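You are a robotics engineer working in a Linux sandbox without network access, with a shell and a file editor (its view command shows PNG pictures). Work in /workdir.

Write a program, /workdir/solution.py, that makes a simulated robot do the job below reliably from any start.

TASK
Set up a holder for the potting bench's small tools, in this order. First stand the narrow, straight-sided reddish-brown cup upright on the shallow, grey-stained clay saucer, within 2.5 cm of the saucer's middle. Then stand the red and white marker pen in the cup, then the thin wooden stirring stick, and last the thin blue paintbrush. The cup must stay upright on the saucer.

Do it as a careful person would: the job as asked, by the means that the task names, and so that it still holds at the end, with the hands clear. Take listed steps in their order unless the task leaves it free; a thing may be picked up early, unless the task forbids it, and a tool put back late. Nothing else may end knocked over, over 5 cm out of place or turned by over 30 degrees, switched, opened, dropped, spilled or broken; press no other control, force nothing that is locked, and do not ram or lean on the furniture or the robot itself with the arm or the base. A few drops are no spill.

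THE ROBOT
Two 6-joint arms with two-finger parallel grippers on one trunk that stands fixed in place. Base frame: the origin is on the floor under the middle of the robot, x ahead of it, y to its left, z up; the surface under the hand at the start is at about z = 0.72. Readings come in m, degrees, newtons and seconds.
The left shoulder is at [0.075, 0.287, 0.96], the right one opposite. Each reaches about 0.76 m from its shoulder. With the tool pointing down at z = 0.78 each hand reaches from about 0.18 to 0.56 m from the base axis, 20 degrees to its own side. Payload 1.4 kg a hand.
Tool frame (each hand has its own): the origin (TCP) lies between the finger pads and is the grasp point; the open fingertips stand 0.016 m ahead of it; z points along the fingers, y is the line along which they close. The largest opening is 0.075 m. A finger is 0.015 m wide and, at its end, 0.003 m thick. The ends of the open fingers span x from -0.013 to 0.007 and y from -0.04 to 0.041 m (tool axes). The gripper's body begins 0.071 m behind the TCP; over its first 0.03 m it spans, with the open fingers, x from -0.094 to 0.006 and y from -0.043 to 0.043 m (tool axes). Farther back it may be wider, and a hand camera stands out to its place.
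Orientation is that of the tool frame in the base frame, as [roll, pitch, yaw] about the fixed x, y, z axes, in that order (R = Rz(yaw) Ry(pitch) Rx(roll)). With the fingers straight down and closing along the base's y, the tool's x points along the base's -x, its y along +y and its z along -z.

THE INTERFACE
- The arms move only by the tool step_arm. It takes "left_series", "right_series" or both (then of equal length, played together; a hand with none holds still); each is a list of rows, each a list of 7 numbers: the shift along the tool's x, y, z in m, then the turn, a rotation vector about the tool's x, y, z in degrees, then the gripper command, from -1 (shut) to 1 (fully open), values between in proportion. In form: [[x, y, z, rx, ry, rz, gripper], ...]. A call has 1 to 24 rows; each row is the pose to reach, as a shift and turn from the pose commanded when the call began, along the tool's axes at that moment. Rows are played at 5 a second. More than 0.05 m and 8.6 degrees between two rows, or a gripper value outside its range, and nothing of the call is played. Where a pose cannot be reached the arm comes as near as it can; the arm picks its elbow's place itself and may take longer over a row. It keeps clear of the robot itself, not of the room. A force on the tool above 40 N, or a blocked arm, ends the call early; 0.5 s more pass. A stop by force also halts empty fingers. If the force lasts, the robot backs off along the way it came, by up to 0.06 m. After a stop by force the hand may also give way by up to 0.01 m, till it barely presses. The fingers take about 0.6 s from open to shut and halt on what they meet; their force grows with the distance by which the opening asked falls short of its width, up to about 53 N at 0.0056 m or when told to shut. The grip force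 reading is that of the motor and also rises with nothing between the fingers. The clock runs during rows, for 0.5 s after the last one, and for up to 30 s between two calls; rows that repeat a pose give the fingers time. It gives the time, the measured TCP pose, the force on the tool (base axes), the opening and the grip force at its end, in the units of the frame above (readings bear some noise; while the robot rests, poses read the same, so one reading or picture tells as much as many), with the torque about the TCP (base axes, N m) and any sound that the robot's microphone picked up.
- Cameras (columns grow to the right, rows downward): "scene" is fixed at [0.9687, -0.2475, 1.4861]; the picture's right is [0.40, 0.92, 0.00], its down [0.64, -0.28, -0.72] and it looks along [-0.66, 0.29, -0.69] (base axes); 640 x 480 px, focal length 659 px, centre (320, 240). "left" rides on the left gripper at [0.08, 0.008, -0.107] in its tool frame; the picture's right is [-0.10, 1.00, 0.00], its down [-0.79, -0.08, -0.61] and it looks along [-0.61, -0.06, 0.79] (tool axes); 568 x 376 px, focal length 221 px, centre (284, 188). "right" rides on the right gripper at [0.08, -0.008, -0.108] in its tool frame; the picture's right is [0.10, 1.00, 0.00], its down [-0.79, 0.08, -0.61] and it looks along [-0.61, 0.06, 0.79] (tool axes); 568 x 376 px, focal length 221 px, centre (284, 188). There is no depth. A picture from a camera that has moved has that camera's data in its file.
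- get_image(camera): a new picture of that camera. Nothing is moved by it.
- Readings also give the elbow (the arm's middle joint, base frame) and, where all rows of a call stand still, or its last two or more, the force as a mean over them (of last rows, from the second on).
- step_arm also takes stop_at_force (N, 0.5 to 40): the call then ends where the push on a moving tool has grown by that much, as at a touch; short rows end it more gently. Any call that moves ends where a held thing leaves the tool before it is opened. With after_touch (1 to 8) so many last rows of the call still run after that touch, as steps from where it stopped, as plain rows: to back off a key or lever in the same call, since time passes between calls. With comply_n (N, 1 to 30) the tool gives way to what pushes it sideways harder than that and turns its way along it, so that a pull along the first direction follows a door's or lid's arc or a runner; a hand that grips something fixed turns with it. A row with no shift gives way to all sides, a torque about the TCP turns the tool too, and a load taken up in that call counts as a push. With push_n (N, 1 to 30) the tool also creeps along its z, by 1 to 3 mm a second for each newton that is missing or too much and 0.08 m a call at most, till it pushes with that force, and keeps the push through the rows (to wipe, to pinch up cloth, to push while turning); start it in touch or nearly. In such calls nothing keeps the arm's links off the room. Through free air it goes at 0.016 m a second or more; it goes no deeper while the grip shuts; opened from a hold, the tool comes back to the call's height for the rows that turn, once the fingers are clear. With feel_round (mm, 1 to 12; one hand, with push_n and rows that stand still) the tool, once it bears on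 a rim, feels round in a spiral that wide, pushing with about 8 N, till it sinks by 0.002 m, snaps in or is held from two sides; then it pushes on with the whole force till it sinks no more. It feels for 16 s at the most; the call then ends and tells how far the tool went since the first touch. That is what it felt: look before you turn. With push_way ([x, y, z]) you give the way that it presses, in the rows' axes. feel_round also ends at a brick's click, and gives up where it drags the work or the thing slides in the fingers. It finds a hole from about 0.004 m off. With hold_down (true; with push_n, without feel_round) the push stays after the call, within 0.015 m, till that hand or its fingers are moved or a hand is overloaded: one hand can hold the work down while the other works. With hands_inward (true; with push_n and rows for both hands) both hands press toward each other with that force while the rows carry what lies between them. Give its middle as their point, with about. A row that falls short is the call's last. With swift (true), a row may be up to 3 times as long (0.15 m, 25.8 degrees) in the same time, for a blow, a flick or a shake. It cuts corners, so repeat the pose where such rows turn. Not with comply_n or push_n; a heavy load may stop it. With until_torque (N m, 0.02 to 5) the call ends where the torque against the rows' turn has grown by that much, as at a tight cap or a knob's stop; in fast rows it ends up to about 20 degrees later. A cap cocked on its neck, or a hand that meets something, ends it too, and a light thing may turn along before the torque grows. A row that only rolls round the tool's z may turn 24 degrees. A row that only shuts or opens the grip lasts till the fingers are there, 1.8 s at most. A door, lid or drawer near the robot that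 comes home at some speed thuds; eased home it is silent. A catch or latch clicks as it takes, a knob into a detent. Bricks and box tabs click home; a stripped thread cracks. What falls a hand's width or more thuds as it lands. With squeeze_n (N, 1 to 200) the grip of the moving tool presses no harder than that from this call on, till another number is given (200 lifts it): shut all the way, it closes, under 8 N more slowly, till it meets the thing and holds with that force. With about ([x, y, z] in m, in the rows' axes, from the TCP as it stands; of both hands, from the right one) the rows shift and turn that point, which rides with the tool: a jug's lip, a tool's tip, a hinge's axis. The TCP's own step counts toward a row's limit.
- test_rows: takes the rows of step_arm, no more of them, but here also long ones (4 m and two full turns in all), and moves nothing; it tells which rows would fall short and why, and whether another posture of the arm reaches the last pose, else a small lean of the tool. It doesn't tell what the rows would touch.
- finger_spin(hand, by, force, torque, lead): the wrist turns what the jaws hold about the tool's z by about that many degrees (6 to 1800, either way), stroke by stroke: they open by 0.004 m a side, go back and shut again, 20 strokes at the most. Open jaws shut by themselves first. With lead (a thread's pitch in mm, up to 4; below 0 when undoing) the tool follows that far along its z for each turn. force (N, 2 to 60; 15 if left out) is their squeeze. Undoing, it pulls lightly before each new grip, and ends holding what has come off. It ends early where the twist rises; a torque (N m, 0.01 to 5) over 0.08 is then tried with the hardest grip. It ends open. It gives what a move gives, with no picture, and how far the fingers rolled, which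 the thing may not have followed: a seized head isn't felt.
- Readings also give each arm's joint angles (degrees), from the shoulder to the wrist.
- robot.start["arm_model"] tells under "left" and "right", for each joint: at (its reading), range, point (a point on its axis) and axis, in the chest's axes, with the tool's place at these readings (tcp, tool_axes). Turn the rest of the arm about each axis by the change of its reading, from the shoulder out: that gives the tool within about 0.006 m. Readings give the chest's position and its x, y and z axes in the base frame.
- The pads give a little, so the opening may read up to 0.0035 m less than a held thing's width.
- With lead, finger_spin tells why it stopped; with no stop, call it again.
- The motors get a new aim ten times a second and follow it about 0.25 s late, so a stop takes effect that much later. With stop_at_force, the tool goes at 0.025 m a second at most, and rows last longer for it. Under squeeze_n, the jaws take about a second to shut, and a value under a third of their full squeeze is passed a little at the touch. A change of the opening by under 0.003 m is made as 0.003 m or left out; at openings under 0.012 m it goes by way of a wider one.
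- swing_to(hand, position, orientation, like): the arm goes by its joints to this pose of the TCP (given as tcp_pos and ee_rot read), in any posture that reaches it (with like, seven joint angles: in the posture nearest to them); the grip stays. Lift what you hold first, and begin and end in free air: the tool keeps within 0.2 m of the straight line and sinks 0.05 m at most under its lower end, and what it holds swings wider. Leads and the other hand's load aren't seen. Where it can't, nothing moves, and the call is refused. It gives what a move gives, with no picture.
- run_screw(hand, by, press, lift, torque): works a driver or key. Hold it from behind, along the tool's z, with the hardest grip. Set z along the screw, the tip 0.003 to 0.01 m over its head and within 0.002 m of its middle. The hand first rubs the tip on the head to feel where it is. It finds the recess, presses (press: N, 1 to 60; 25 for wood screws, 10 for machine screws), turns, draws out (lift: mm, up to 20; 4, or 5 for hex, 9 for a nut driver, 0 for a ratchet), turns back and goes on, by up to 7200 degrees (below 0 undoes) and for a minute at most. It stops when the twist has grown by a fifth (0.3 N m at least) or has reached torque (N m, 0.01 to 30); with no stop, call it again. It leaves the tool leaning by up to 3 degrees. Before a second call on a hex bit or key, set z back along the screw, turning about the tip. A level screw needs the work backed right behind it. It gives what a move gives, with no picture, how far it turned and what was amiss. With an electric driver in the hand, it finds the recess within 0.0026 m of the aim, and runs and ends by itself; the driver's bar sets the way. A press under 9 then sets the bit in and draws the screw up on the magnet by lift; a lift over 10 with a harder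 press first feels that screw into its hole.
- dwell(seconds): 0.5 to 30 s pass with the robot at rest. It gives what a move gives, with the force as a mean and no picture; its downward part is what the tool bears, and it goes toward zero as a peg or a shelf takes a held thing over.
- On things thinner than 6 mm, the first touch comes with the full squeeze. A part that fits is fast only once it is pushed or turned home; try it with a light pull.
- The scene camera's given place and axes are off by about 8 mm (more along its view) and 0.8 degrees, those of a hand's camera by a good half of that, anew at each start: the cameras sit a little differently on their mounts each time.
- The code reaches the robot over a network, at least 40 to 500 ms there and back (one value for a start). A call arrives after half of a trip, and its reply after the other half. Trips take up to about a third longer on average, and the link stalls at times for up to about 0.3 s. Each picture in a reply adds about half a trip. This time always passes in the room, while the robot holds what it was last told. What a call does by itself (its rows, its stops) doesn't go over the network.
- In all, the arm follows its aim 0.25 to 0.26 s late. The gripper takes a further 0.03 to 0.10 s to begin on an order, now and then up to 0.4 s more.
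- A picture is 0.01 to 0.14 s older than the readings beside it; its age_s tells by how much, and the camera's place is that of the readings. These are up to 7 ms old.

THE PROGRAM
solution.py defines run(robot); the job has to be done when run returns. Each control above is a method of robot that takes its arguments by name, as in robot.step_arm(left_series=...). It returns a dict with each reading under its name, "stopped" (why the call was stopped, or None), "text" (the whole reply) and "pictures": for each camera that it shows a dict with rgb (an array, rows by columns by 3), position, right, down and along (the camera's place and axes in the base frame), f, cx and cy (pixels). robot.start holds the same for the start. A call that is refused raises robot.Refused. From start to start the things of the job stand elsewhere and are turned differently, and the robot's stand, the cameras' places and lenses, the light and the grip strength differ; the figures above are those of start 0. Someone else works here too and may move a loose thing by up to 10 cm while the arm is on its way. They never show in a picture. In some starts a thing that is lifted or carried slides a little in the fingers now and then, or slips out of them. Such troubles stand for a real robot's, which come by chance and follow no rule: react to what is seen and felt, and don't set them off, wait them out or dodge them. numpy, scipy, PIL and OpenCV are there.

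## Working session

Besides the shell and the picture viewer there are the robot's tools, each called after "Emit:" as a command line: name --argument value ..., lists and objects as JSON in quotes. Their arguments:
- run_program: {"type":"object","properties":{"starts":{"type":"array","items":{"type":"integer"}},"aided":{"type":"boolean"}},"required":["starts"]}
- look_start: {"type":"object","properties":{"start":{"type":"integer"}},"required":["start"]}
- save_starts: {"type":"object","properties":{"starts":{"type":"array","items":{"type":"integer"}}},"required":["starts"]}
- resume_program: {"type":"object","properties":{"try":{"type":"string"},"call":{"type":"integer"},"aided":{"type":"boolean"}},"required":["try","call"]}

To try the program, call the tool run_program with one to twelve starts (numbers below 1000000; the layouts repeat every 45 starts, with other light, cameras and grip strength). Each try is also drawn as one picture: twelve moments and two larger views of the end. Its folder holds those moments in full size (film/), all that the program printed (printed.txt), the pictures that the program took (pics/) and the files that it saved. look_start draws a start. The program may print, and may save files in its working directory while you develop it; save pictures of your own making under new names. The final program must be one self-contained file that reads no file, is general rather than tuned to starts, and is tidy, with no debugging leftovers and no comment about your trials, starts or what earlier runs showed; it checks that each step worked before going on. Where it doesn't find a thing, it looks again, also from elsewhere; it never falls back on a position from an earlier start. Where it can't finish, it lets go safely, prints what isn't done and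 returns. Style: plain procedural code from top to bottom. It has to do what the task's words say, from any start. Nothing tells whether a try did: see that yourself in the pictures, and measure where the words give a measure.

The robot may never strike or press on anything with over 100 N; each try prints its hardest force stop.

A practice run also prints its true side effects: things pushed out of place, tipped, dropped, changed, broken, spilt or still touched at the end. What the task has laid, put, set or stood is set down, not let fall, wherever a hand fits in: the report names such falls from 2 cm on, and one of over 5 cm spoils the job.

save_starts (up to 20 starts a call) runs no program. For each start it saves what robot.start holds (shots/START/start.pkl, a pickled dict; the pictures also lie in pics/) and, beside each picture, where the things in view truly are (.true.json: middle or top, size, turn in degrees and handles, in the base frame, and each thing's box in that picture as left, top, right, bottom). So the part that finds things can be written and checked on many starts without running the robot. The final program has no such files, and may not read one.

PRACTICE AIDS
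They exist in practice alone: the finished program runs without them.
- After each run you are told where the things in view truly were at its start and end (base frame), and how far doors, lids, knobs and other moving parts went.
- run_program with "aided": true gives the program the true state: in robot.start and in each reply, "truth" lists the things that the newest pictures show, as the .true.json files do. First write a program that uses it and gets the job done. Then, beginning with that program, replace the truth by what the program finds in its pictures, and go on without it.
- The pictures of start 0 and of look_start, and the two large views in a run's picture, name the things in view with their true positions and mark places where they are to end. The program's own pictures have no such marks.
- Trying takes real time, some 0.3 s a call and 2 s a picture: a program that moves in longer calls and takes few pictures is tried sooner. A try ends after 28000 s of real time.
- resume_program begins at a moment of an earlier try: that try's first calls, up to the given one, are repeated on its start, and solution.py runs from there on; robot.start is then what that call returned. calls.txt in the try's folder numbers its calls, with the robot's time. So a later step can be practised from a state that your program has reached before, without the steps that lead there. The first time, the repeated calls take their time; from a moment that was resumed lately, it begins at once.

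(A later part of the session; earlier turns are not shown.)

View /workdir/runs/016_start577/film.png

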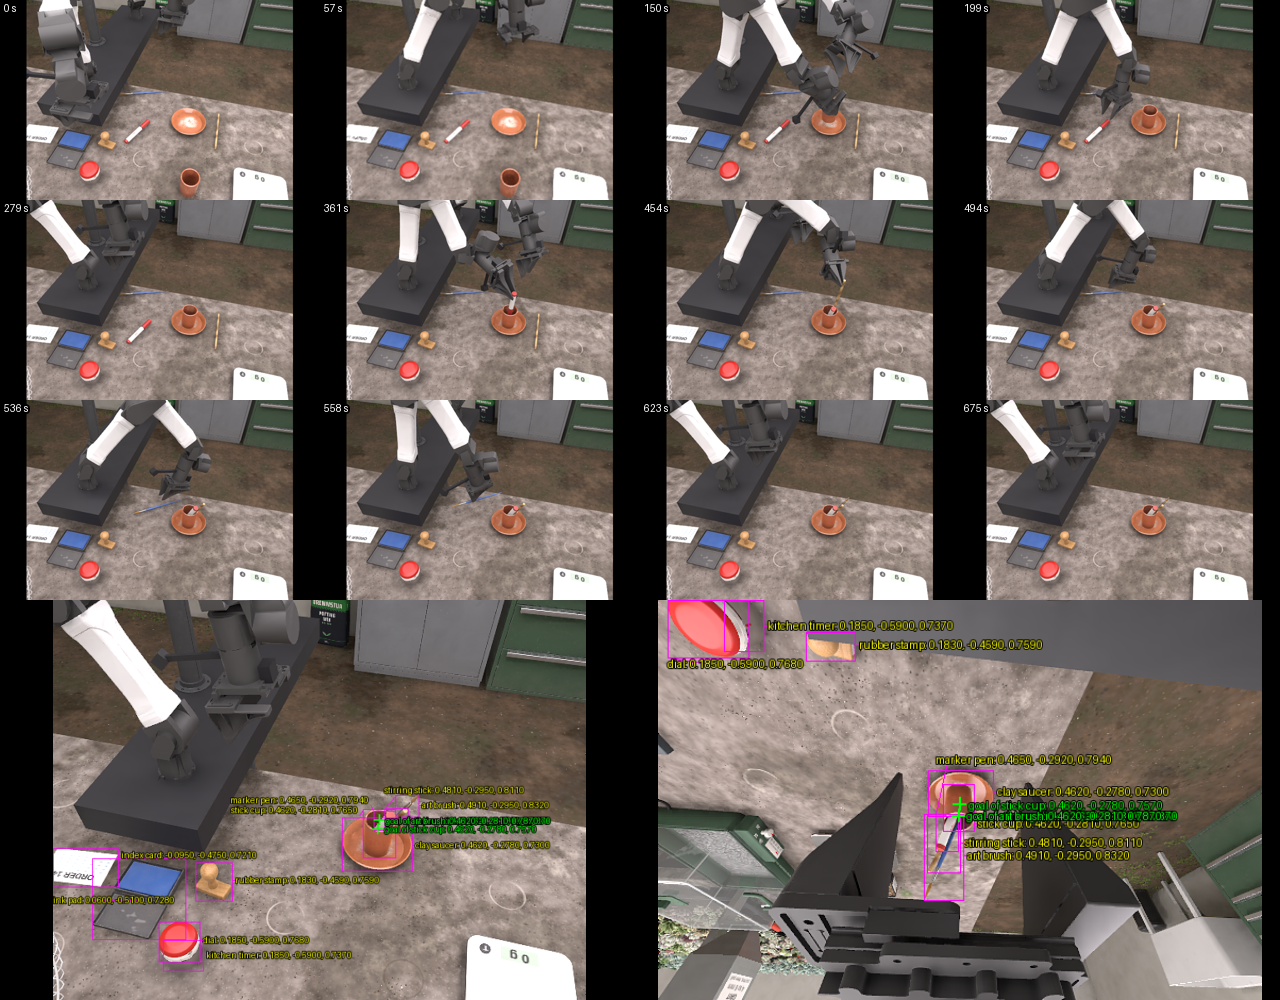

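Emit:
run_program --starts '[548,549,550,551,552,553,554,555]' --aided false

```text
start 548: the program ran to its end; ended at 788 s after 273 calls; force stops 0; side effects: none; picture: runs/017_start548/film.png
truly, at the start (base frame, m): stick cup middle [0.672, -0.101, 0.76], turned 50.0 degrees; clay saucer middle [0.476, 0.08, 0.73], turned -52.0 degrees; marker pen middle [0.363, -0.066, 0.729], turned -76.0 degrees; stirring stick middle [0.544, 0.135, 0.724], turned -135.0 degrees; art brush middle [0.284, -0.13, 0.725], turned -45.0 degrees; rubber stamp middle [0.385, -0.265, 0.759], turned -144.0 degrees; ink pad middle [0.332, -0.389, 0.728], turned -135.0 degrees; dial middle [0.477, -0.357, 0.768], turned to 0.0 degrees (shut 0.0, open 355.0); kitchen timer middle [0.477, -0.357, 0.737], turned -135.0 degrees; index card middle [0.198, -0.474, 0.721], turned -128.0 degrees
truly, at the end (base frame, m): stick cup middle [0.476, 0.083, 0.765], turned 89.0 degrees; clay saucer middle [0.476, 0.08, 0.73], turned -52.0 degrees; marker pen middle [0.468, 0.093, 0.797], turned -48.0 degrees; stirring stick middle [0.495, 0.098, 0.809], turned 135.0 degrees; art brush middle [0.451, 0.061, 0.829], turned -154.0 degrees; ink pad middle [0.332, -0.389, 0.728], turned -135.0 degrees; rubber stamp middle [0.385, -0.265, 0.759], turned -144.0 degrees; index card middle [0.198, -0.474, 0.721], turned -128.0 degrees; dial middle [0.477, -0.357, 0.768], turned to 0.0 degrees (shut 0.0, open 355.0); kitchen timer middle [0.477, -0.357, 0.737], turned -135.0 degrees; sponge middle [0.085, -0.58, 0.736]; mixing beaker middle [0.283, -0.636, 0.775], turned -135.0 degrees
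truly, parts that move: dial turns from 0 (shut) to 355 (open) degrees: 0 at the start, 0 to 0 on the way, 0 at the end; bench scale tare button slides from 0 (shut) to 2 (open) mm: -0 at the start, -0 to -0 on the way, -0 at the end; desk fan vanes turns from 0 (shut) to 180 (open) degrees: 0 at the start, 0 to 0 on the way, 0 at the end; desk fan speed dial turns from 0 (shut) to 120 (open) degrees: 0 at the start, 0 to 0 on the way, 0 at the end; thermostat dial turns from 0 (shut) to 180 (open) degrees: 0 at the start, 0 to 0 on the way, 0 at the end; printer power key slides from 0 (shut) to 4 (open) mm: -0 at the start, -0 to -0 on the way, -0 at the end; propagator vent slides from 0 (shut) to 45 (open) mm: 0 at the start, 0 to 0 on the way, 0 at the end; printer print key slides from 0 (shut) to 4 (open) mm: -0 at the start, -0 to -0 on the way, -0 at the end
Interrupted: the marker has moved.
Interrupted: the right arm stopped: stopped in row 10 (right hand): the held thing left the tool; the commanded pose is now the measured one.
The cup stands on the saucer with the three tools in it.

start 549: the program ran to its end; ended at 448 s after 183 calls; force stops 0; side effects: none; picture: runs/017_start549/film.png
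truly, at the start (base frame, m): stick cup middle [0.626, -0.121, 0.76], turned 130.0 degrees; clay saucer middle [0.475, -0.03, 0.73], turned 179.0 degrees; marker pen middle [0.324, -0.231, 0.729], turned -119.0 degrees; stirring stick middle [0.579, 0.17, 0.724], turned -135.0 degrees; art brush middle [0.325, 0.039, 0.725], turned 55.0 degrees; rubber stamp middle [0.421, -0.23, 0.759], turned -144.0 degrees; ink pad middle [0.368, -0.353, 0.728], turned -135.0 degrees; dial middle [0.513, -0.322, 0.768], turned to 0.0 degrees (shut 0.0, open 355.0); kitchen timer middle [0.513, -0.322, 0.737], turned -135.0 degrees; index card middle [0.233, -0.438, 0.721], turned -128.0 degrees
truly, at the end (base frame, m): stick cup middle [0.473, -0.028, 0.765], turned 126.0 degrees; clay saucer middle [0.475, -0.03, 0.73], turned 179.0 degrees; marker pen middle [0.486, -0.023, 0.796], turned 178.0 degrees; stirring stick middle [0.476, -0.005, 0.811], turned 131.0 degrees; art brush middle [0.439, -0.023, 0.828], turned 159.0 degrees; index card middle [0.233, -0.438, 0.721], turned -128.0 degrees; ink pad middle [0.368, -0.353, 0.728], turned -135.0 degrees; rubber stamp middle [0.421, -0.23, 0.759], turned -144.0 degrees; sponge middle [0.12, -0.544, 0.736]; dial middle [0.513, -0.322, 0.768], turned to 0.0 degrees (shut 0.0, open 355.0); mixing beaker middle [0.318, -0.601, 0.775], turned -135.0 degrees; kitchen timer middle [0.513, -0.322, 0.737], turned -135.0 degrees
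truly, parts that move: dial turns from 0 (shut) to 355 (open) degrees: 0 at the start, 0 to 0 on the way, 0 at the end; bench scale tare button slides from 0 (shut) to 2 (open) mm: -0 at the start, -0 to -0 on the way, -0 at the end; desk fan vanes turns from 0 (shut) to 180 (open) degrees: 0 at the start, 0 to 0 on the way, 0 at the end; desk fan speed dial turns from 0 (shut) to 120 (open) degrees: 0 at the start, 0 to 0 on the way, 0 at the end; printer print key slides from 0 (shut) to 4 (open) mm: -0 at the start, -0 to -0 on the way, -0 at the end; thermostat dial turns from 0 (shut) to 180 (open) degrees: 0 at the start, 0 to 0 on the way, 0 at the end; printer power key slides from 0 (shut) to 4 (open) mm: -0 at the start, -0 to -0 on the way, -0 at the end
The cup stands on the saucer with the three tools in it.

start 550: the program ran to its end; ended at 555 s after 211 calls; force stops 0; side effects: none; picture: runs/017_start550/film.png
truly, at the start (base frame, m): stick cup middle [0.582, -0.254, 0.76], turned -97.0 degrees; clay saucer middle [0.475, -0.034, 0.73], turned -51.0 degrees; marker pen middle [0.421, -0.218, 0.729], turned 133.0 degrees; stirring stick middle [0.544, 0.135, 0.724], turned -135.0 degrees; art brush middle [0.262, -0.025, 0.725], turned -127.0 degrees; mixing beaker middle [0.283, -0.636, 0.775], turned -135.0 degrees; index card middle [0.198, -0.474, 0.721], turned -128.0 degrees; sponge middle [0.085, -0.58, 0.736]; ink pad middle [0.332, -0.389, 0.728], turned -135.0 degrees; dial middle [0.477, -0.357, 0.768], turned to 0.0 degrees (shut 0.0, open 355.0); rubber stamp middle [0.385, -0.265, 0.759], turned -144.0 degrees; kitchen timer middle [0.477, -0.357, 0.737], turned -135.0 degrees; desk fan middle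 [0.577, -0.598, 0.919], turned 149.0 degrees; desk fan speed dial middle [0.613, -0.538, 0.767], turned to 0.0 degrees (shut 0.0, open 120.0)
truly, at the end (base frame, m): stick cup middle [0.476, -0.035, 0.765], turned -37.0 degrees; clay saucer middle [0.475, -0.034, 0.73], turned -51.0 degrees; marker pen middle [0.49, -0.033, 0.796], turned -8.0 degrees; stirring stick middle [0.475, -0.011, 0.81], turned 106.0 degrees; art brush middle [0.443, -0.023, 0.828], turned 148.0 degrees; ink pad middle [0.332, -0.389, 0.728], turned -135.0 degrees; rubber stamp middle [0.385, -0.265, 0.759], turned -144.0 degrees; index card middle [0.198, -0.474, 0.721], turned -128.0 degrees; dial middle [0.477, -0.357, 0.768], turned to 0.0 degrees (shut 0.0, open 355.0); kitchen timer middle [0.477, -0.357, 0.737], turned -135.0 degrees; sponge middle [0.085, -0.58, 0.736]; mixing beaker middle [0.283, -0.636, 0.775], turned -135.0 degrees
truly, parts that move: dial turns from 0 (shut) to 355 (open) degrees: 0 at the start, 0 to 0 on the way, 0 at the end; desk fan speed dial turns from 0 (shut) to 120 (open) degrees: 0 at the start, 0 to 0 on the way, 0 at the end; bench scale tare button slides from 0 (shut) to 2 (open) mm: -0 at the start, -0 to -0 on the way, -0 at the end; desk fan vanes turns from 0 (shut) to 180 (open) degrees: 0 at the start, 0 to 0 on the way, 0 at the end; printer print key slides from 0 (shut) to 4 (open) mm: -0 at the start, -0 to -0 on the way, -0 at the end; printer power key slides from 0 (shut) to 4 (open) mm: -0 at the start, -0 to -0 on the way, -0 at the end; thermostat dial turns from 0 (shut) to 180 (open) degrees: 0 at the start, 0 to 0 on the way, 0 at the end
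The cup stands on the saucer with the three tools in it.

start 551: the program ran to its end; ended at 567 s after 217 calls; force stops 0; side effects: none; picture: runs/017_start551/film.png
truly, at the start (base frame, m): stick cup middle [0.484, -0.17, 0.76], turned -84.0 degrees; clay saucer middle [0.493, 0.015, 0.73], turned 122.0 degrees; marker pen middle [0.235, -0.1, 0.729], turned 21.0 degrees; stirring stick middle [0.579, 0.17, 0.724], turned -135.0 degrees; art brush middle [0.407, 0.096, 0.725], turned 39.0 degrees; mixing beaker middle [0.318, -0.601, 0.775], turned -135.0 degrees; index card middle [0.233, -0.438, 0.721], turned -128.0 degrees; sponge middle [0.12, -0.544, 0.736]; ink pad middle [0.368, -0.353, 0.728], turned -135.0 degrees; desk fan vanes middle [0.634, -0.527, 0.985], turned to 0.0 degrees (shut 0.0, open 180.0); dial middle [0.513, -0.322, 0.768], turned to 0.0 degrees (shut 0.0, open 355.0); rubber stamp middle [0.421, -0.23, 0.759], turned -144.0 degrees; kitchen timer middle [0.513, -0.322, 0.737], turned -135.0 degrees; desk fan middle [0.613, -0.563, 0.919], turned 149.0 degrees
truly, at the end (base frame, m): stick cup middle [0.493, 0.015, 0.765], turned -51.0 degrees; clay saucer middle [0.493, 0.015, 0.73], turned 122.0 degrees; marker pen middle [0.505, 0.008, 0.795], turned -34.0 degrees; stirring stick middle [0.517, 0.017, 0.813], turned 1.0 degrees; art brush middle [0.497, -0.018, 0.829], turned -68.0 degrees; index card middle [0.233, -0.438, 0.721], turned -128.0 degrees; ink pad middle [0.368, -0.353, 0.728], turned -135.0 degrees; rubber stamp middle [0.421, -0.23, 0.759], turned -144.0 degrees; sponge middle [0.12, -0.544, 0.736]; dial middle [0.513, -0.322, 0.768], turned to 0.0 degrees (shut 0.0,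 open 355.0); mixing beaker middle [0.318, -0.601, 0.775], turned -135.0 degrees; kitchen timer middle [0.513, -0.322, 0.737], turned -135.0 degrees
truly, parts that move: desk fan vanes turns from 0 (shut) to 180 (open) degrees: 0 at the start, 0 to 0 on the way, 0 at the end; dial turns from 0 (shut) to 355 (open) degrees: 0 at the start, 0 to 0 on the way, 0 at the end; bench scale tare button slides from 0 (shut) to 2 (open) mm: -0 at the start, -0 to -0 on the way, -0 at the end; desk fan speed dial turns from 0 (shut) to 120 (open) degrees: 0 at the start, 0 to 0 on the way, 0 at the end
Interrupted: the brush has moved.
The cup stands on the saucer with the three tools in it.

start 552: the program ran to its end; ended at 454 s after 191 calls; force stops 0; side effects: none; picture: runs/017_start552/film.png
truly, at the start (base frame, m): stick cup middle [0.694, -0.1, 0.76], turned -17.0 degrees; clay saucer middle [0.525, 0.17, 0.73], turned -124.0 degrees; marker pen middle [0.431, -0.119, 0.729], turned 23.0 degrees; stirring stick middle [0.615, 0.206, 0.724], turned -135.0 degrees; art brush middle [0.255, -0.002, 0.725], turned 96.0 degrees; mixing beaker middle [0.354, -0.566, 0.775], turned -135.0 degrees; index card middle [0.269, -0.403, 0.721], turned -128.0 degrees; sponge middle [0.156, -0.509, 0.736]; ink pad middle [0.403, -0.318, 0.728], turned -135.0 degrees; dial middle [0.548, -0.286, 0.768], turned to 0.0 degrees (shut 0.0, open 355.0); desk fan vanes middle [0.67, -0.492, 0.985], turned to 0.0 degrees (shut 0.0, open 180.0); rubber stamp middle [0.456, -0.194, 0.759], turned -144.0 degrees; kitchen timer middle [0.548, -0.286, 0.737], turned -135.0 degrees; desk fan middle [0.648, -0.527, 0.919], turned 149.0 degrees
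truly, at the end (base frame, m): stick cup middle [0.522, 0.174, 0.765], turned 12.0 degrees; clay saucer middle [0.525, 0.17, 0.73], turned -124.0 degrees; marker pen middle [0.536, 0.17, 0.795], turned -35.0 degrees; stirring stick middle [0.527, 0.197, 0.81], turned 124.0 degrees; art brush middle [0.497, 0.197, 0.828], turned 127.0 degrees; index card middle [0.269, -0.403, 0.721], turned -128.0 degrees; ink pad middle [0.403, -0.318, 0.728], turned -135.0 degrees; sponge middle [0.156, -0.509, 0.736]; rubber stamp middle [0.456, -0.194, 0.759], turned -144.0 degrees; mixing beaker middle [0.354, -0.566, 0.775], turned -135.0 degrees; dial middle [0.548, -0.286, 0.768], turned to 0.0 degrees (shut 0.0, open 355.0); kitchen timer middle [0.548, -0.286, 0.737], turned -135.0 degrees
truly, parts that move: dial turns from 0 (shut) to 355 (open) degrees: 0 at the start, 0 to 0 on the way, 0 at the end; desk fan vanes turns from 0 (shut) to 180 (open) degrees: 0 at the start, 0 to 0 on the way, 0 at the end; bench scale tare button slides from 0 (shut) to 2 (open) mm: -0 at the start, -0 to -0 on the way, -0 at the end; desk fan speed dial turns from 0 (shut) to 120 (open) degrees: 0 at the start, 0 to 0 on the way, 0 at the end; propagator vent slides from 0 (shut) to 45 (open) mm: 0 at the start, 0 to 0 on the way, 0 at the end; thermostat dial turns from 0 (shut) to 180 (open) degrees: 0 at the start, 0 to 0 on the way, 0 at the end; printer power key slides from 0 (shut) to 4 (open) mm: -0 at the start, -0 to -0 on the way, -0 at the end
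The cup stands on the saucer with the three tools in it.

start 553: the program ran to its end; ended at 468 s after 186 calls; force stops 0; side effects: none; picture: runs/017_start553/film.png
truly, at the start (base frame, m): stick cup middle [0.702, -0.013, 0.76], turned -122.0 degrees; clay saucer middle [0.516, 0.092, 0.73], turned -139.0 degrees; marker pen middle [0.336, -0.047, 0.729], turned -123.0 degrees; stirring stick middle [0.615, 0.205, 0.724], turned -135.0 degrees; art brush middle [0.307, 0.007, 0.725], turned -133.0 degrees; rubber stamp middle [0.456, -0.194, 0.759], turned -144.0 degrees; ink pad middle [0.403, -0.318, 0.728], turned -135.0 degrees; dial middle [0.548, -0.286, 0.768], turned to 0.0 degrees (shut 0.0, open 355.0); index card middle [0.269, -0.403, 0.721], turned -128.0 degrees; kitchen timer middle [0.548, -0.286, 0.737], turned -135.0 degrees
truly, at the end (base frame, m): stick cup middle [0.514, 0.096, 0.765], turned -88.0 degrees; clay saucer middle [0.516, 0.092, 0.73], turned -139.0 degrees; marker pen middle [0.525, 0.088, 0.795], turned 150.0 degrees; stirring stick middle [0.537, 0.095, 0.811], turned 20.0 degrees; art brush middle [0.519, 0.062, 0.829], turned -61.0 degrees; index card middle [0.269, -0.403, 0.721], turned -128.0 degrees; ink pad middle [0.403, -0.318, 0.728], turned -135.0 degrees; sponge middle [0.156, -0.509, 0.736]; rubber stamp middle [0.456, -0.194, 0.759], turned -144.0 degrees; mixing beaker middle [0.354, -0.566, 0.775], turned -135.0 degrees; dial middle [0.548, -0.286, 0.768], turned to 0.0 degrees (shut 0.0, open 355.0); kitchen timer middle [0.548, -0.286, 0.737], turned -135.0 degrees
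truly, parts that move: dial turns from 0 (shut) to 355 (open) degrees: 0 at the start, 0 to 0 on the way, 0 at the end; bench scale tare button slides from 0 (shut) to 2 (open) mm: -0 at the start, -0 to -0 on the way, -0 at the end; desk fan vanes turns from 0 (shut) to 180 (open) degrees: 0 at the start, 0 to 0 on the way, 0 at the end; desk fan speed dial turns from 0 (shut) to 120 (open) degrees: 0 at the start, 0 to 0 on the way, 0 at the end; printer print key slides from 0 (shut) to 4 (open) mm: -0 at the start, -0 to -0 on the way, -0 at the end; thermostat dial turns from 0 (shut) to 180 (open) degrees: 0 at the start, 0 to 0 on the way, 0 at the end
The cup stands on the saucer with the three tools in it.

start 554: the program ran to its end; ended at 673 s after 244 calls; force stops 0; side effects: none; picture: runs/017_start554/film.png
truly, at the start (base frame, m): stick cup middle [0.626, -0.177, 0.76], turned -153.0 degrees; clay saucer middle [0.473, -0.013, 0.73], turned -138.0 degrees; marker pen middle [0.395, -0.153, 0.729], turned -23.0 degrees; stirring stick middle [0.544, 0.135, 0.724], turned -135.0 degrees; art brush middle [0.24, -0.124, 0.725], turned 31.0 degrees; rubber stamp middle [0.385, -0.265, 0.759], turned -144.0 degrees; dial middle [0.477, -0.357, 0.768], turned to 0.0 degrees (shut 0.0, open 355.0); ink pad middle [0.332, -0.389, 0.728], turned -135.0 degrees; kitchen timer middle [0.477, -0.357, 0.737], turned -135.0 degrees; index card middle [0.198, -0.474, 0.721], turned -128.0 degrees; desk fan vanes middle [0.599, -0.562, 0.985], turned to 0.0 degrees (shut 0.0, open 180.0)
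truly, at the end (base frame, m): stick cup middle [0.474, -0.011, 0.765], turned -138.0 degrees; clay saucer middle [0.473, -0.013, 0.73], turned -138.0 degrees; marker pen middle [0.484, -0.02, 0.795], turned -36.0 degrees; stirring stick middle [0.498, -0.013, 0.812], turned 62.0 degrees; art brush middle [0.486, -0.017, 0.836], turned -30.0 degrees; ink pad middle [0.332, -0.389, 0.728], turned -135.0 degrees; rubber stamp middle [0.385, -0.265, 0.759], turned -144.0 degrees; index card middle [0.198, -0.474, 0.721], turned -128.0 degrees; dial middle [0.477, -0.357, 0.768], turned to 0.0 degrees (shut 0.0, open 355.0); kitchen timer middle [0.477, -0.357, 0.737], turned -135.0 degrees; sponge middle [0.085, -0.58, 0.736]; mixing beaker middle [0.283, -0.636, 0.775], turned -135.0 degrees
truly, parts that move: dial turns from 0 (shut) to 355 (open) degrees: 0 at the start, 0 to 0 on the way, 0 at the end; desk fan vanes turns from 0 (shut) to 180 (open) degrees: 0 at the start, 0 to 0 on the way, 0 at the end; bench scale tare button slides from 0 (shut) to 2 (open) mm: -0 at the start, -0 to -0 on the way, -0 at the end; desk fan speed dial turns from 0 (shut) to 120 (open) degrees: 0 at the start, 0 to 0 on the way, 0 at the end; thermostat dial turns from 0 (shut) to 180 (open) degrees: 0 at the start, 0 to 0 on the way, 0 at the end; printer power key slides from 0 (shut) to 4 (open) mm: -0 at the start, -0 to -0 on the way, -0 at the end; printer print key slides from 0 (shut) to 4 (open) mm: -0 at the start, -0 to -0 on the way, -0 at the end
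Interrupted: the stick has moved.
Interrupted: the brush is not to be seen where it should be.
The cup stands on the saucer with the three tools in it.

start 555: the program ran to its end; ended at 758 s after 293 calls; force stops 0; side effects: none; picture: runs/017_start555/film.png
truly, at the start (base frame, m): stick cup middle [0.652, -0.197, 0.76], turned 134.0 degrees; clay saucer middle [0.528, 0.034, 0.73], turned 123.0 degrees; marker pen middle [0.3, -0.229, 0.729], turned 55.0 degrees; stirring stick middle [0.579, 0.17, 0.724], turned -135.0 degrees; art brush middle [0.316, -0.005, 0.725], turned 56.0 degrees; rubber stamp middle [0.421, -0.23, 0.759], turned -144.0 degrees; ink pad middle [0.368, -0.353, 0.728], turned -135.0 degrees; dial middle [0.513, -0.322, 0.768], turned to 0.0 degrees (shut 0.0, open 355.0); kitchen timer middle [0.513, -0.322, 0.737], turned -135.0 degrees; index card middle [0.233, -0.438, 0.721], turned -128.0 degrees; mixing beaker middle [0.318, -0.601, 0.775], turned -135.0 degrees; desk fan vanes middle [0.634, -0.527, 0.985], turned to 0.0 degrees (shut 0.0, open 180.0)
truly, at the end (base frame, m): stick cup middle [0.527, 0.034, 0.765], turned 166.0 degrees; clay saucer middle [0.528, 0.034, 0.73], turned 123.0 degrees; marker pen middle [0.54, 0.03, 0.795], turned -13.0 degrees; stirring stick middle [0.542, 0.016, 0.812], turned -160.0 degrees; art brush middle [0.516, 0.002, 0.829], turned -89.0 degrees; index card middle [0.233, -0.438, 0.721], turned -128.0 degrees; ink pad middle [0.368, -0.353, 0.728], turned -135.0 degrees; rubber stamp middle [0.421, -0.23, 0.759], turned -144.0 degrees; sponge middle [0.12, -0.544, 0.736]; dial middle [0.513, -0.322, 0.768], turned to 0.0 degrees (shut 0.0, open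 355.0); mixing beaker middle [0.318, -0.601, 0.775], turned -135.0 degrees; kitchen timer middle [0.513, -0.322, 0.737], turned -135.0 degrees
truly, parts that move: dial turns from 0 (shut) to 355 (open) degrees: 0 at the start, 0 to 0 on the way, 0 at the end; desk fan vanes turns from 0 (shut) to 180 (open) degrees: 0 at the start, 0 to 0 on the way, 0 at the end; bench scale tare button slides from 0 (shut) to 2 (open) mm: -0 at the start, -0 to -0 on the way, -0 at the end; desk fan speed dial turns from 0 (shut) to 120 (open) degrees: 0 at the start, 0 to 0 on the way, 0 at the end; printer print key slides from 0 (shut) to 4 (open) mm: -0 at the start, -0 to -0 on the way, -0 at the end; thermostat dial turns from 0 (shut) to 180 (open) degrees: 0 at the start, 0 to 0 on the way, 0 at the end; printer power key slides from 0 (shut) to 4 (open) mm: -0 at the start, -0 to -0 on the way, -0 at the end
Interrupted: the stick has moved.
Interrupted: the left arm stopped: stopped in row 10 (left hand): the held thing left the tool; the commanded pose is now the measured one.
The cup stands on the saucer with the three tools in it.
```

Emit:
run_program --starts '[557,559,560,563,567,571,573,574]' --aided false

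```text
start 557: the program ran to its end; ended at 581 s after 220 calls; force stops 0; side effects: none; picture: runs/018_start557/film.png
truly, at the start (base frame, m): stick cup middle [0.538, 0.206, 0.76], turned -22.0 degrees; clay saucer middle [0.533, -0.027, 0.73], turned -54.0 degrees; marker pen middle [0.629, -0.142, 0.729], turned -111.0 degrees; stirring stick middle [0.325, 0.084, 0.724], turned -45.0 degrees; art brush middle [0.486, -0.261, 0.725], turned -31.0 degrees; plant mister trigger middle [0.334, 0.588, 0.9], turned to -0.0 degrees (shut 0.0, open 20.0); plant mister middle [0.361, 0.573, 0.832], turned -30.0 degrees; sown seed pan middle [0.233, 0.488, 0.74], turned -42.0 degrees; potted many-leaved echeveria middle [0.139, 0.627, 0.767], turned -46.0 degrees; bench scale middle [0.403, 0.375, 0.729], turned -45.0 degrees; plant pot middle [0.318, 0.7, 0.755], turned -47.0 degrees; bench scale tare button middle [0.381, 0.275, 0.739], slid to -0.0 (shut 0.0, open 0.002); plant pot middle [0.255, 0.764, 0.753], turned -39.0 degrees; hopper gate handle middle [0.418, 0.842, 0.859], slid to -0.0 (shut 0.0, open 0.04); thermostat dial middle [0.611, 0.459, 0.743], turned to 0.0 degrees (shut 0.0, open 180.0); plant pot middle [0.191, 0.827, 0.754], turned -47.0 degrees
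truly, at the end (base frame, m): stick cup middle [0.531, -0.028, 0.765], turned -73.0 degrees; clay saucer middle [0.533, -0.027, 0.73], turned -54.0 degrees; marker pen middle [0.523, -0.027, 0.796], turned 94.0 degrees; stirring stick middle [0.555, -0.024, 0.817], turned -88.0 degrees; art brush middle [0.556, -0.006, 0.827], turned 47.0 degrees; bench scale tare button middle [0.381, 0.275, 0.739], slid to -0.0 (shut 0.0, open 0.002); sown seed pan middle [0.233, 0.488, 0.74], turned -42.0 degrees; bench scale middle [0.403, 0.375, 0.729], turned -45.0 degrees
truly, parts that move: plant mister trigger turns from 0 (shut) to 20 (open) degrees: -0 at the start, -0 to -0 on the way, -0 at the end; bench scale tare button slides from 0 (shut) to 2 (open) mm: -0 at the start, -0 to -0 on the way, -0 at the end; hopper gate handle slides from 0 (shut) to 40 (open) mm: -0 at the start, -0 to -0 on the way, -0 at the end; thermostat dial turns from 0 (shut) to 180 (open) degrees: 0 at the start, 0 to 0 on the way, 0 at the end; dial turns from 0 (shut) to 355 (open) degrees: 0 at the start, 0 to 0 on the way, 0 at the end; propagator vent slides from 0 (shut) to 45 (open) mm: 0 at the start, 0 to 0 on the way, 0 at the end; printer power key slides from 0 (shut) to 4 (open) mm: -0 at the start, -0 to -0 on the way, -0 at the end; printer print key slides from 0 (shut) to 4 (open) mm: -0 at the start, -0 to -0 on the way, -0 at the end
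Interrupted: the brush is not to be seen where it should be.
The cup stands on the saucer with the three tools in it.

start 559: the program ran to its end; ended at 444 s after 180 calls; force stops 0; side effects: none; picture: runs/018_start559/film.png
truly, at the start (base frame, m): stick cup middle [0.701, -0.025, 0.76], turned -68.0 degrees; clay saucer middle [0.513, -0.05, 0.73], turned -38.0 degrees; marker pen middle [0.418, -0.17, 0.729], turned 12.0 degrees; stirring stick middle [0.615, 0.135, 0.724], turned -135.0 degrees; art brush middle [0.349, -0.001, 0.725], turned 53.0 degrees; rubber stamp middle [0.456, -0.265, 0.759], turned -144.0 degrees; ink pad middle [0.403, -0.389, 0.728], turned -135.0 degrees; dial middle [0.548, -0.357, 0.768], turned to 0.0 degrees (shut 0.0, open 355.0); kitchen timer middle [0.548, -0.357, 0.737], turned -135.0 degrees; index card middle [0.269, -0.474, 0.721], turned -128.0 degrees
truly, at the end (base frame, m): stick cup middle [0.51, -0.047, 0.765], turned -88.0 degrees; clay saucer middle [0.513, -0.05, 0.73], turned -38.0 degrees; marker pen middle [0.51, -0.031, 0.797], turned -156.0 degrees; stirring stick middle [0.53, -0.033, 0.811], turned 48.0 degrees; art brush middle [0.489, -0.02, 0.828], turned 115.0 degrees; index card middle [0.269, -0.474, 0.721], turned -128.0 degrees; ink pad middle [0.403, -0.389, 0.728], turned -135.0 degrees; rubber stamp middle [0.456, -0.265, 0.759], turned -144.0 degrees; sponge middle [0.156, -0.58, 0.736]; dial middle [0.548, -0.357, 0.768], turned to 0.0 degrees (shut 0.0, open 355.0); mixing beaker middle [0.354, -0.636, 0.775], turned -135.0 degrees; kitchen timer middle [0.548, -0.357, 0.737], turned -135.0 degrees
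truly, parts that move: dial turns from 0 (shut) to 355 (open) degrees: 0 at the start, 0 to 0 on the way, 0 at the end; bench scale tare button slides from 0 (shut) to 2 (open) mm: -0 at the start, -0 to -0 on the way, -0 at the end; desk fan vanes turns from 0 (shut) to 180 (open) degrees: 0 at the start, 0 to 0 on the way, 0 at the end; desk fan speed dial turns from 0 (shut) to 120 (open) degrees: 0 at the start, 0 to 0 on the way, 0 at the end; thermostat dial turns from 0 (shut) to 180 (open) degrees: 0 at the start, 0 to 0 on the way, 0 at the end; plant mister trigger turns from 0 (shut) to 20 (open) degrees: -0 at the start, -0 to -0 on the way, -0 at the end
The cup stands on the saucer with the three tools in it.

start 560: the program ran to its end; ended at 603 s after 223 calls; force stops 0; side effects: none; picture: runs/018_start560/film.png
truly, at the start (base frame, m): stick cup middle [0.711, -0.042, 0.76], turned 97.0 degrees; clay saucer middle [0.568, 0.026, 0.73], turned 23.0 degrees; marker pen middle [0.301, -0.132, 0.729], turned 61.0 degrees; stirring stick middle [0.579, 0.17, 0.724], turned -135.0 degrees; art brush middle [0.396, -0.006, 0.725], turned 121.0 degrees; mixing beaker middle [0.318, -0.601, 0.775], turned -135.0 degrees; index card middle [0.233, -0.438, 0.721], turned -128.0 degrees; sponge middle [0.12, -0.544, 0.736]; ink pad middle [0.368, -0.353, 0.728], turned -135.0 degrees; dial middle [0.513, -0.322, 0.768], turned to 0.0 degrees (shut 0.0, open 355.0); desk fan vanes middle [0.634, -0.527, 0.985], turned to 0.0 degrees (shut 0.0, open 180.0); rubber stamp middle [0.421, -0.23, 0.759], turned -144.0 degrees; kitchen timer middle [0.513, -0.322, 0.737], turned -135.0 degrees; desk fan middle [0.613, -0.563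, 0.919], turned 149.0 degrees
truly, at the end (base frame, m): stick cup middle [0.569, 0.027, 0.765], turned 109.0 degrees; clay saucer middle [0.568, 0.026, 0.73], turned 23.0 degrees; marker pen middle [0.581, 0.019, 0.795], turned -19.0 degrees; stirring stick middle [0.546, 0.021, 0.811], turned -8.0 degrees; art brush middle [0.586, -0.003, 0.83], turned -38.0 degrees; index card middle [0.233, -0.438, 0.721], turned -128.0 degrees; ink pad middle [0.368, -0.353, 0.728], turned -135.0 degrees; rubber stamp middle [0.421, -0.23, 0.759], turned -144.0 degrees; sponge middle [0.12, -0.544, 0.736]; dial middle [0.513, -0.322, 0.768], turned to 0.0 degrees (shut 0.0, open 355.0); mixing beaker middle [0.318, -0.601, 0.775], turned -135.0 degrees; kitchen timer middle [0.513, -0.322, 0.737], turned -135.0 degrees
truly, parts that move: dial turns from 0 (shut) to 355 (open) degrees: 0 at the start, 0 to 0 on the way, 0 at the end; desk fan vanes turns from 0 (shut) to 180 (open) degrees: 0 at the start, 0 to 0 on the way, 0 at the end; bench scale tare button slides from 0 (shut) to 2 (open) mm: -0 at the start, -0 to -0 on the way, -0 at the end; desk fan speed dial turns from 0 (shut) to 120 (open) degrees: 0 at the start, 0 to 0 on the way, 0 at the end; thermostat dial turns from 0 (shut) to 180 (open) degrees: 0 at the start, 0 to 0 on the way, 0 at the end; printer print key slides from 0 (shut) to 4 (open) mm: -0 at the start, -0 to -0 on the way, -0 at the end; propagator vent slides from 0 (shut) to 45 (open) mm: 0 at the start, 0 to 0 on the way, 0 at the end; plant mister trigger turns from 0 (shut) to 20 (open) degrees: -0 at the start, -0 to -0 on the way, -0 at the end
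Interrupted: the brush is not to be seen where it should be.
The cup stands on the saucer with the three tools in it.

start 563: the program ran to its end; ended at 485 s after 187 calls; force stops 0; side effects: none; picture: runs/018_start563/film.png
truly, at the start (base frame, m): stick cup middle [0.705, 0.029, 0.76], turned 31.0 degrees; clay saucer middle [0.502, 0.017, 0.73], turned 122.0 degrees; marker pen middle [0.389, -0.1, 0.729], turned -124.0 degrees; stirring stick middle [0.615, 0.206, 0.724], turned -135.0 degrees; art brush middle [0.349, 0.139, 0.725], turned 38.0 degrees; rubber stamp middle [0.456, -0.194, 0.759], turned -144.0 degrees; ink pad middle [0.403, -0.318, 0.728], turned -135.0 degrees; dial middle [0.548, -0.286, 0.768], turned to 0.0 degrees (shut 0.0, open 355.0); kitchen timer middle [0.548, -0.286, 0.737], turned -135.0 degrees; index card middle [0.269, -0.403, 0.721], turned -128.0 degrees
truly, at the end (base frame, m): stick cup middle [0.503, 0.015, 0.765], turned -14.0 degrees; clay saucer middle [0.502, 0.017, 0.73], turned 122.0 degrees; marker pen middle [0.509, 0.001, 0.795], turned -65.0 degrees; stirring stick middle [0.503, 0.039, 0.811], turned 135.0 degrees; art brush middle [0.48, 0.019, 0.833], turned -173.0 degrees; index card middle [0.269, -0.403, 0.721], turned -128.0 degrees; ink pad middle [0.403, -0.318, 0.728], turned -135.0 degrees; sponge middle [0.156, -0.509, 0.736]; rubber stamp middle [0.456, -0.194, 0.759], turned -144.0 degrees; mixing beaker middle [0.354, -0.566, 0.775], turned -135.0 degrees; dial middle [0.548, -0.286, 0.768], turned to 0.0 degrees (shut 0.0, open 355.0); kitchen timer middle [0.548, -0.286, 0.737], turned -135.0 degrees
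truly, parts that move: dial turns from 0 (shut) to 355 (open) degrees: 0 at the start, 0 to 0 on the way, 0 at the end; desk fan vanes turns from 0 (shut) to 180 (open) degrees: 0 at the start, 0 to 0 on the way, 0 at the end; desk fan speed dial turns from 0 (shut) to 120 (open) degrees: 0 at the start, 0 to 0 on the way, 0 at the end; thermostat dial turns from 0 (shut) to 180 (open) degrees: 0 at the start, 0 to 0 on the way, 0 at the end; plant mister trigger turns from 0 (shut) to 20 (open) degrees: -0 at the start, -0 to -0 on the way, -0 at the end; bench scale tare button slides from 0 (shut) to 2 (open) mm: -0 at the start, -0 to -0 on the way, -0 at the end
The cup stands on the saucer with the three tools in it.

start 567: the program ran to its end; ended at 2748 s after 912 calls; force stops 0; side effects: stick pot tipped; picture: runs/018_start567/film.png
truly, at the start (base frame, m): stick cup middle [0.465, -0.154, 0.76], turned -131.0 degrees; clay saucer middle [0.48, 0.158, 0.73], turned -41.0 degrees; marker pen middle [0.377, -0.049, 0.729], turned -94.0 degrees; stirring stick middle [0.579, 0.17, 0.724], turned -135.0 degrees; art brush middle [0.231, 0.011, 0.725], turned 70.0 degrees; mixing beaker middle [0.318, -0.601, 0.775], turned -135.0 degrees; index card middle [0.233, -0.438, 0.721], turned -128.0 degrees; sponge middle [0.12, -0.544, 0.736]; ink pad middle [0.368, -0.353, 0.728], turned -135.0 degrees; dial middle [0.513, -0.322, 0.768], turned to 0.0 degrees (shut 0.0, open 355.0); rubber stamp middle [0.421, -0.23, 0.759], turned -144.0 degrees; kitchen timer middle [0.513, -0.322, 0.737], turned -135.0 degrees; desk fan middle [0.613, -0.563, 0.919], turned 149.0 degrees
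truly, at the end (base frame, m): stick cup middle [0.495, 0.168, 0.765], turned -75.0 degrees; clay saucer middle [0.48, 0.158, 0.73], turned -41.0 degrees; marker pen middle [0.363, -0.044, 0.728], turned -117.0 degrees; stirring stick middle [0.579, 0.17, 0.724], turned -135.0 degrees; art brush middle [0.231, 0.011, 0.725], turned 70.0 degrees; index card middle [0.233, -0.438, 0.721], turned -128.0 degrees; ink pad middle [0.368, -0.353, 0.728], turned -135.0 degrees; rubber stamp middle [0.421, -0.23, 0.759], turned -144.0 degrees; sponge middle [0.12, -0.544, 0.736]; dial middle [0.513, -0.322, 0.768], turned to 0.0 degrees (shut 0.0, open 355.0); mixing beaker middle [0.318, -0.601, 0.775], turned -135.0 degrees; kitchen timer middle [0.513, -0.322, 0.737], turned -135.0 degrees
truly, parts that move: dial turns from 0 (shut) to 355 (open) degrees: 0 at the start, 0 to 0 on the way, 0 at the end; bench scale tare button slides from 0 (shut) to 2 (open) mm: -0 at the start, -0 to -0 on the way, -0 at the end; desk fan vanes turns from 0 (shut) to 180 (open) degrees: 0 at the start, 0 to 0 on the way, 0 at the end; desk fan speed dial turns from 0 (shut) to 120 (open) degrees: 0 at the start, 0 to 0 on the way, 0 at the end; thermostat dial turns from 0 (shut) to 180 (open) degrees: 0 at the start, 0 to 0 on the way, 0 at the end
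Interrupted: the left arm stopped: stopped in row 10 (left hand): the held thing left the tool; the commanded pose is now the measured one.
Interrupted: the cup cannot be brought to the saucer as it is held.
Interrupted: the cup is not to be seen where it should be.
Interrupted: the cup cannot be made out in the hand.
Interrupted: the right arm stopped: stopped in row 9 (right hand): the held thing left the tool; the commanded pose is now the measured one.
Interrupted: the cup cannot be made out in the hand.
Interrupted: the cup cannot be made out in the hand.
Interrupted: something is in the way of the left hand.
Interrupted: the cup has moved.
Interrupted: the left arm stopped: stopped in row 9 (left hand): the held thing left the tool; the commanded pose is now the measured one.
Interrupted: the cup cannot be made out in the hand.
Interrupted: the step with the cup has not worked.
Interrupted: the cup is not to be seen where it should be.
Interrupted: the cup has moved.
Interrupted: the cup is nowhere to be seen.
Interrupted: the cup is nowhere to be seen.
Interrupted: the cup is not to be seen where it should be.
Interrupted: the cup is nowhere to be seen.
Interrupted: the cup is nowhere to be seen.
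Interrupted: the cup is nowhere to be seen.
Not in place: cup, marker, stick, brush.

start 571: the program ran to its end; ended at 667 s after 249 calls; force stops 0; side effects: none; picture: runs/018_start571/film.png
truly, at the start (base frame, m): stick cup middle [0.604, -0.167, 0.76], turned 16.0 degrees; clay saucer middle [0.48, 0.026, 0.73], turned 34.0 degrees; marker pen middle [0.243, -0.161, 0.729], turned -114.0 degrees; stirring stick middle [0.579, 0.17, 0.724], turned -135.0 degrees; art brush middle [0.252, 0.054, 0.725], turned -122.0 degrees; mixing beaker middle [0.318, -0.601, 0.775], turned -135.0 degrees; index card middle [0.233, -0.438, 0.721], turned -128.0 degrees; sponge middle [0.12, -0.544, 0.736]; ink pad middle [0.368, -0.353, 0.728], turned -135.0 degrees; dial middle [0.513, -0.322, 0.768], turned to 0.0 degrees (shut 0.0, open 355.0); rubber stamp middle [0.421, -0.23, 0.759], turned -144.0 degrees; desk fan vanes middle [0.634, -0.527, 0.985], turned to 0.0 degrees (shut 0.0, open 180.0); kitchen timer middle [0.513, -0.322, 0.737], turned -135.0 degrees; desk fan middle [0.613, -0.563, 0.919], turned 149.0 degrees
truly, at the end (base frame, m): stick cup middle [0.481, 0.03, 0.765], turned 36.0 degrees; clay saucer middle [0.48, 0.026, 0.73], turned 34.0 degrees; marker pen middle [0.495, 0.028, 0.797], turned 162.0 degrees; stirring stick middle [0.49, 0.052, 0.81], turned 133.0 degrees; art brush middle [0.47, -0.002, 0.831], turned -87.0 degrees; index card middle [0.233, -0.438, 0.721], turned -128.0 degrees; ink pad middle [0.368, -0.353, 0.728], turned -135.0 degrees; rubber stamp middle [0.421, -0.23, 0.759], turned -144.0 degrees; sponge middle [0.12, -0.544, 0.736]; dial middle [0.513, -0.322, 0.768], turned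 to 0.0 degrees (shut 0.0, open 355.0); mixing beaker middle [0.318, -0.601, 0.775], turned -135.0 degrees; kitchen timer middle [0.513, -0.322, 0.737], turned -135.0 degrees
truly, parts that move: dial turns from 0 (shut) to 355 (open) degrees: 0 at the start, 0 to 0 on the way, 0 at the end; desk fan vanes turns from 0 (shut) to 180 (open) degrees: 0 at the start, 0 to 0 on the way, 0 at the end; bench scale tare button slides from 0 (shut) to 2 (open) mm: -0 at the start, -0 to -0 on the way, -0 at the end; desk fan speed dial turns from 0 (shut) to 120 (open) degrees: 0 at the start, 0 to 0 on the way, 0 at the end; printer print key slides from 0 (shut) to 4 (open) mm: -0 at the start, -0 to -0 on the way, -0 at the end; thermostat dial turns from 0 (shut) to 180 (open) degrees: 0 at the start, 0 to 0 on the way, 0 at the end; printer power key slides from 0 (shut) to 4 (open) mm: -0 at the start, -0 to -0 on the way, -0 at the end
Interrupted: the cup has moved.
The cup stands on the saucer with the three tools in it.

start 573: the program ran to its end; ended at 645 s after 243 calls; force stops 0; side effects: none; picture: runs/018_start573/film.png
truly, at the start (base frame, m): stick cup middle [0.714, -0.13, 0.76], turned 100.0 degrees; clay saucer middle [0.523, -0.058, 0.73], turned 143.0 degrees; marker pen middle [0.33, -0.24, 0.729], turned -134.0 degrees; stirring stick middle [0.615, 0.135, 0.724], turned -135.0 degrees; art brush middle [0.284, -0.051, 0.725], turned 179.0 degrees; rubber stamp middle [0.456, -0.265, 0.759], turned -144.0 degrees; ink pad middle [0.403, -0.389, 0.728], turned -135.0 degrees; dial middle [0.548, -0.357, 0.768], turned to 0.0 degrees (shut 0.0, open 355.0); index card middle [0.269, -0.474, 0.721], turned -128.0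 degrees; kitchen timer middle [0.548, -0.357, 0.737], turned -135.0 degrees
truly, at the end (base frame, m): stick cup middle [0.523, -0.062, 0.765], turned 133.0 degrees; clay saucer middle [0.523, -0.058, 0.73], turned 143.0 degrees; marker pen middle [0.537, -0.06, 0.797], turned -162.0 degrees; stirring stick middle [0.526, -0.039, 0.809], turned 164.0 degrees; art brush middle [0.524, -0.095, 0.829], turned -75.0 degrees; index card middle [0.269, -0.474, 0.721], turned -128.0 degrees; ink pad middle [0.403, -0.389, 0.728], turned -135.0 degrees; rubber stamp middle [0.456, -0.265, 0.759], turned -144.0 degrees; sponge middle [0.156, -0.58, 0.736]; dial middle [0.548, -0.357, 0.768], turned to 0.0 degrees (shut 0.0, open 355.0); mixing beaker middle [0.354, -0.636, 0.775], turned -135.0 degrees; kitchen timer middle [0.548, -0.357, 0.737], turned -135.0 degrees
truly, parts that move: dial turns from 0 (shut) to 355 (open) degrees: 0 at the start, 0 to 0 on the way, 0 at the end; bench scale tare button slides from 0 (shut) to 2 (open) mm: -0 at the start, -0 to -0 on the way, -0 at the end; desk fan vanes turns from 0 (shut) to 180 (open) degrees: 0 at the start, 0 to 0 on the way, 0 at the end; desk fan speed dial turns from 0 (shut) to 120 (open) degrees: 0 at the start, 0 to 0 on the way, 0 at the end; printer print key slides from 0 (shut) to 4 (open) mm: -0 at the start, -0 to -0 on the way, -0 at the end; propagator vent slides from 0 (shut) to 45 (open) mm: 0 at the start, 0 to 0 on the way, 0 at the end; thermostat dial turns from 0 (shut) to 180 (open) degrees: 0 at the start, 0 to 0 on the way, 0 at the end; printer power key slides from 0 (shut) to 4 (open) mm: -0 at the start, -0 to -0 on the way, -0 at the end
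Interrupted: the brush has moved.
The cup stands on the saucer with the three tools in it.

start 574: the program ran to its end; ended at 732 s after 262 calls; force stops 0; side effects: none; picture: runs/018_start574/film.png
truly, at the start (base frame, m): stick cup middle [0.699, -0.004, 0.76], turned 18.0 degrees; clay saucer middle [0.556, 0.06, 0.73], turned 138.0 degrees; marker pen middle [0.489, -0.095, 0.729], turned -23.0 degrees; stirring stick middle [0.615, 0.205, 0.724], turned -135.0 degrees; art brush middle [0.405, 0.165, 0.725], turned 85.0 degrees; mixing beaker middle [0.354, -0.566, 0.775], turned -135.0 degrees; index card middle [0.269, -0.403, 0.721], turned -128.0 degrees; sponge middle [0.156, -0.509, 0.736]; ink pad middle [0.403, -0.318, 0.728], turned -135.0 degrees; dial middle [0.548, -0.286, 0.768], turned to 0.0 degrees (shut 0.0, open 355.0); rubber stamp middle [0.456, -0.194, 0.759], turned -144.0 degrees; desk fan vanes middle [0.669, -0.492, 0.985], turned to 0.0 degrees (shut 0.0, open 180.0); kitchen timer middle [0.548, -0.286, 0.737], turned -135.0 degrees; desk fan middle [0.648, -0.527, 0.919], turned 149.0 degrees
truly, at the end (base frame, m): stick cup middle [0.559, 0.061, 0.765], turned 30.0 degrees; clay saucer middle [0.556, 0.06, 0.73], turned 139.0 degrees; marker pen middle [0.55, 0.068, 0.797], turned -58.0 degrees; stirring stick middle [0.559, 0.037, 0.81], turned 9.0 degrees; art brush middle [0.583, 0.085, 0.827], turned 41.0 degrees; index card middle [0.269, -0.403, 0.721], turned -128.0 degrees; ink pad middle [0.403, -0.318, 0.728], turned -135.0 degrees; sponge middle [0.156, -0.509, 0.736]; rubber stamp middle [0.456, -0.194, 0.759], turned -144.0 degrees; mixing beaker middle [0.354, -0.566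, 0.775], turned -135.0 degrees; dial middle [0.548, -0.286, 0.768], turned to 0.0 degrees (shut 0.0, open 355.0); kitchen timer middle [0.548, -0.286, 0.737], turned -135.0 degrees
truly, parts that move: dial turns from 0 (shut) to 355 (open) degrees: 0 at the start, 0 to 0 on the way, 0 at the end; desk fan vanes turns from 0 (shut) to 180 (open) degrees: 0 at the start, 0 to 0 on the way, 0 at the end; bench scale tare button slides from 0 (shut) to 2 (open) mm: -0 at the start, -0 to -0 on the way, -0 at the end; desk fan speed dial turns from 0 (shut) to 120 (open) degrees: 0 at the start, 0 to 0 on the way, 0 at the end; thermostat dial turns from 0 (shut) to 180 (open) degrees: 0 at the start, 0 to 0 on the way, 0 at the end; printer power key slides from 0 (shut) to 4 (open) mm: -0 at the start, -0 to -0 on the way, -0 at the end
Interrupted: the left arm stopped: stopped in row 10 (left hand): the held thing left the tool; the commanded pose is now the measured one.
Interrupted: the brush has moved.
The cup stands on the saucer with the three tools in it.
```

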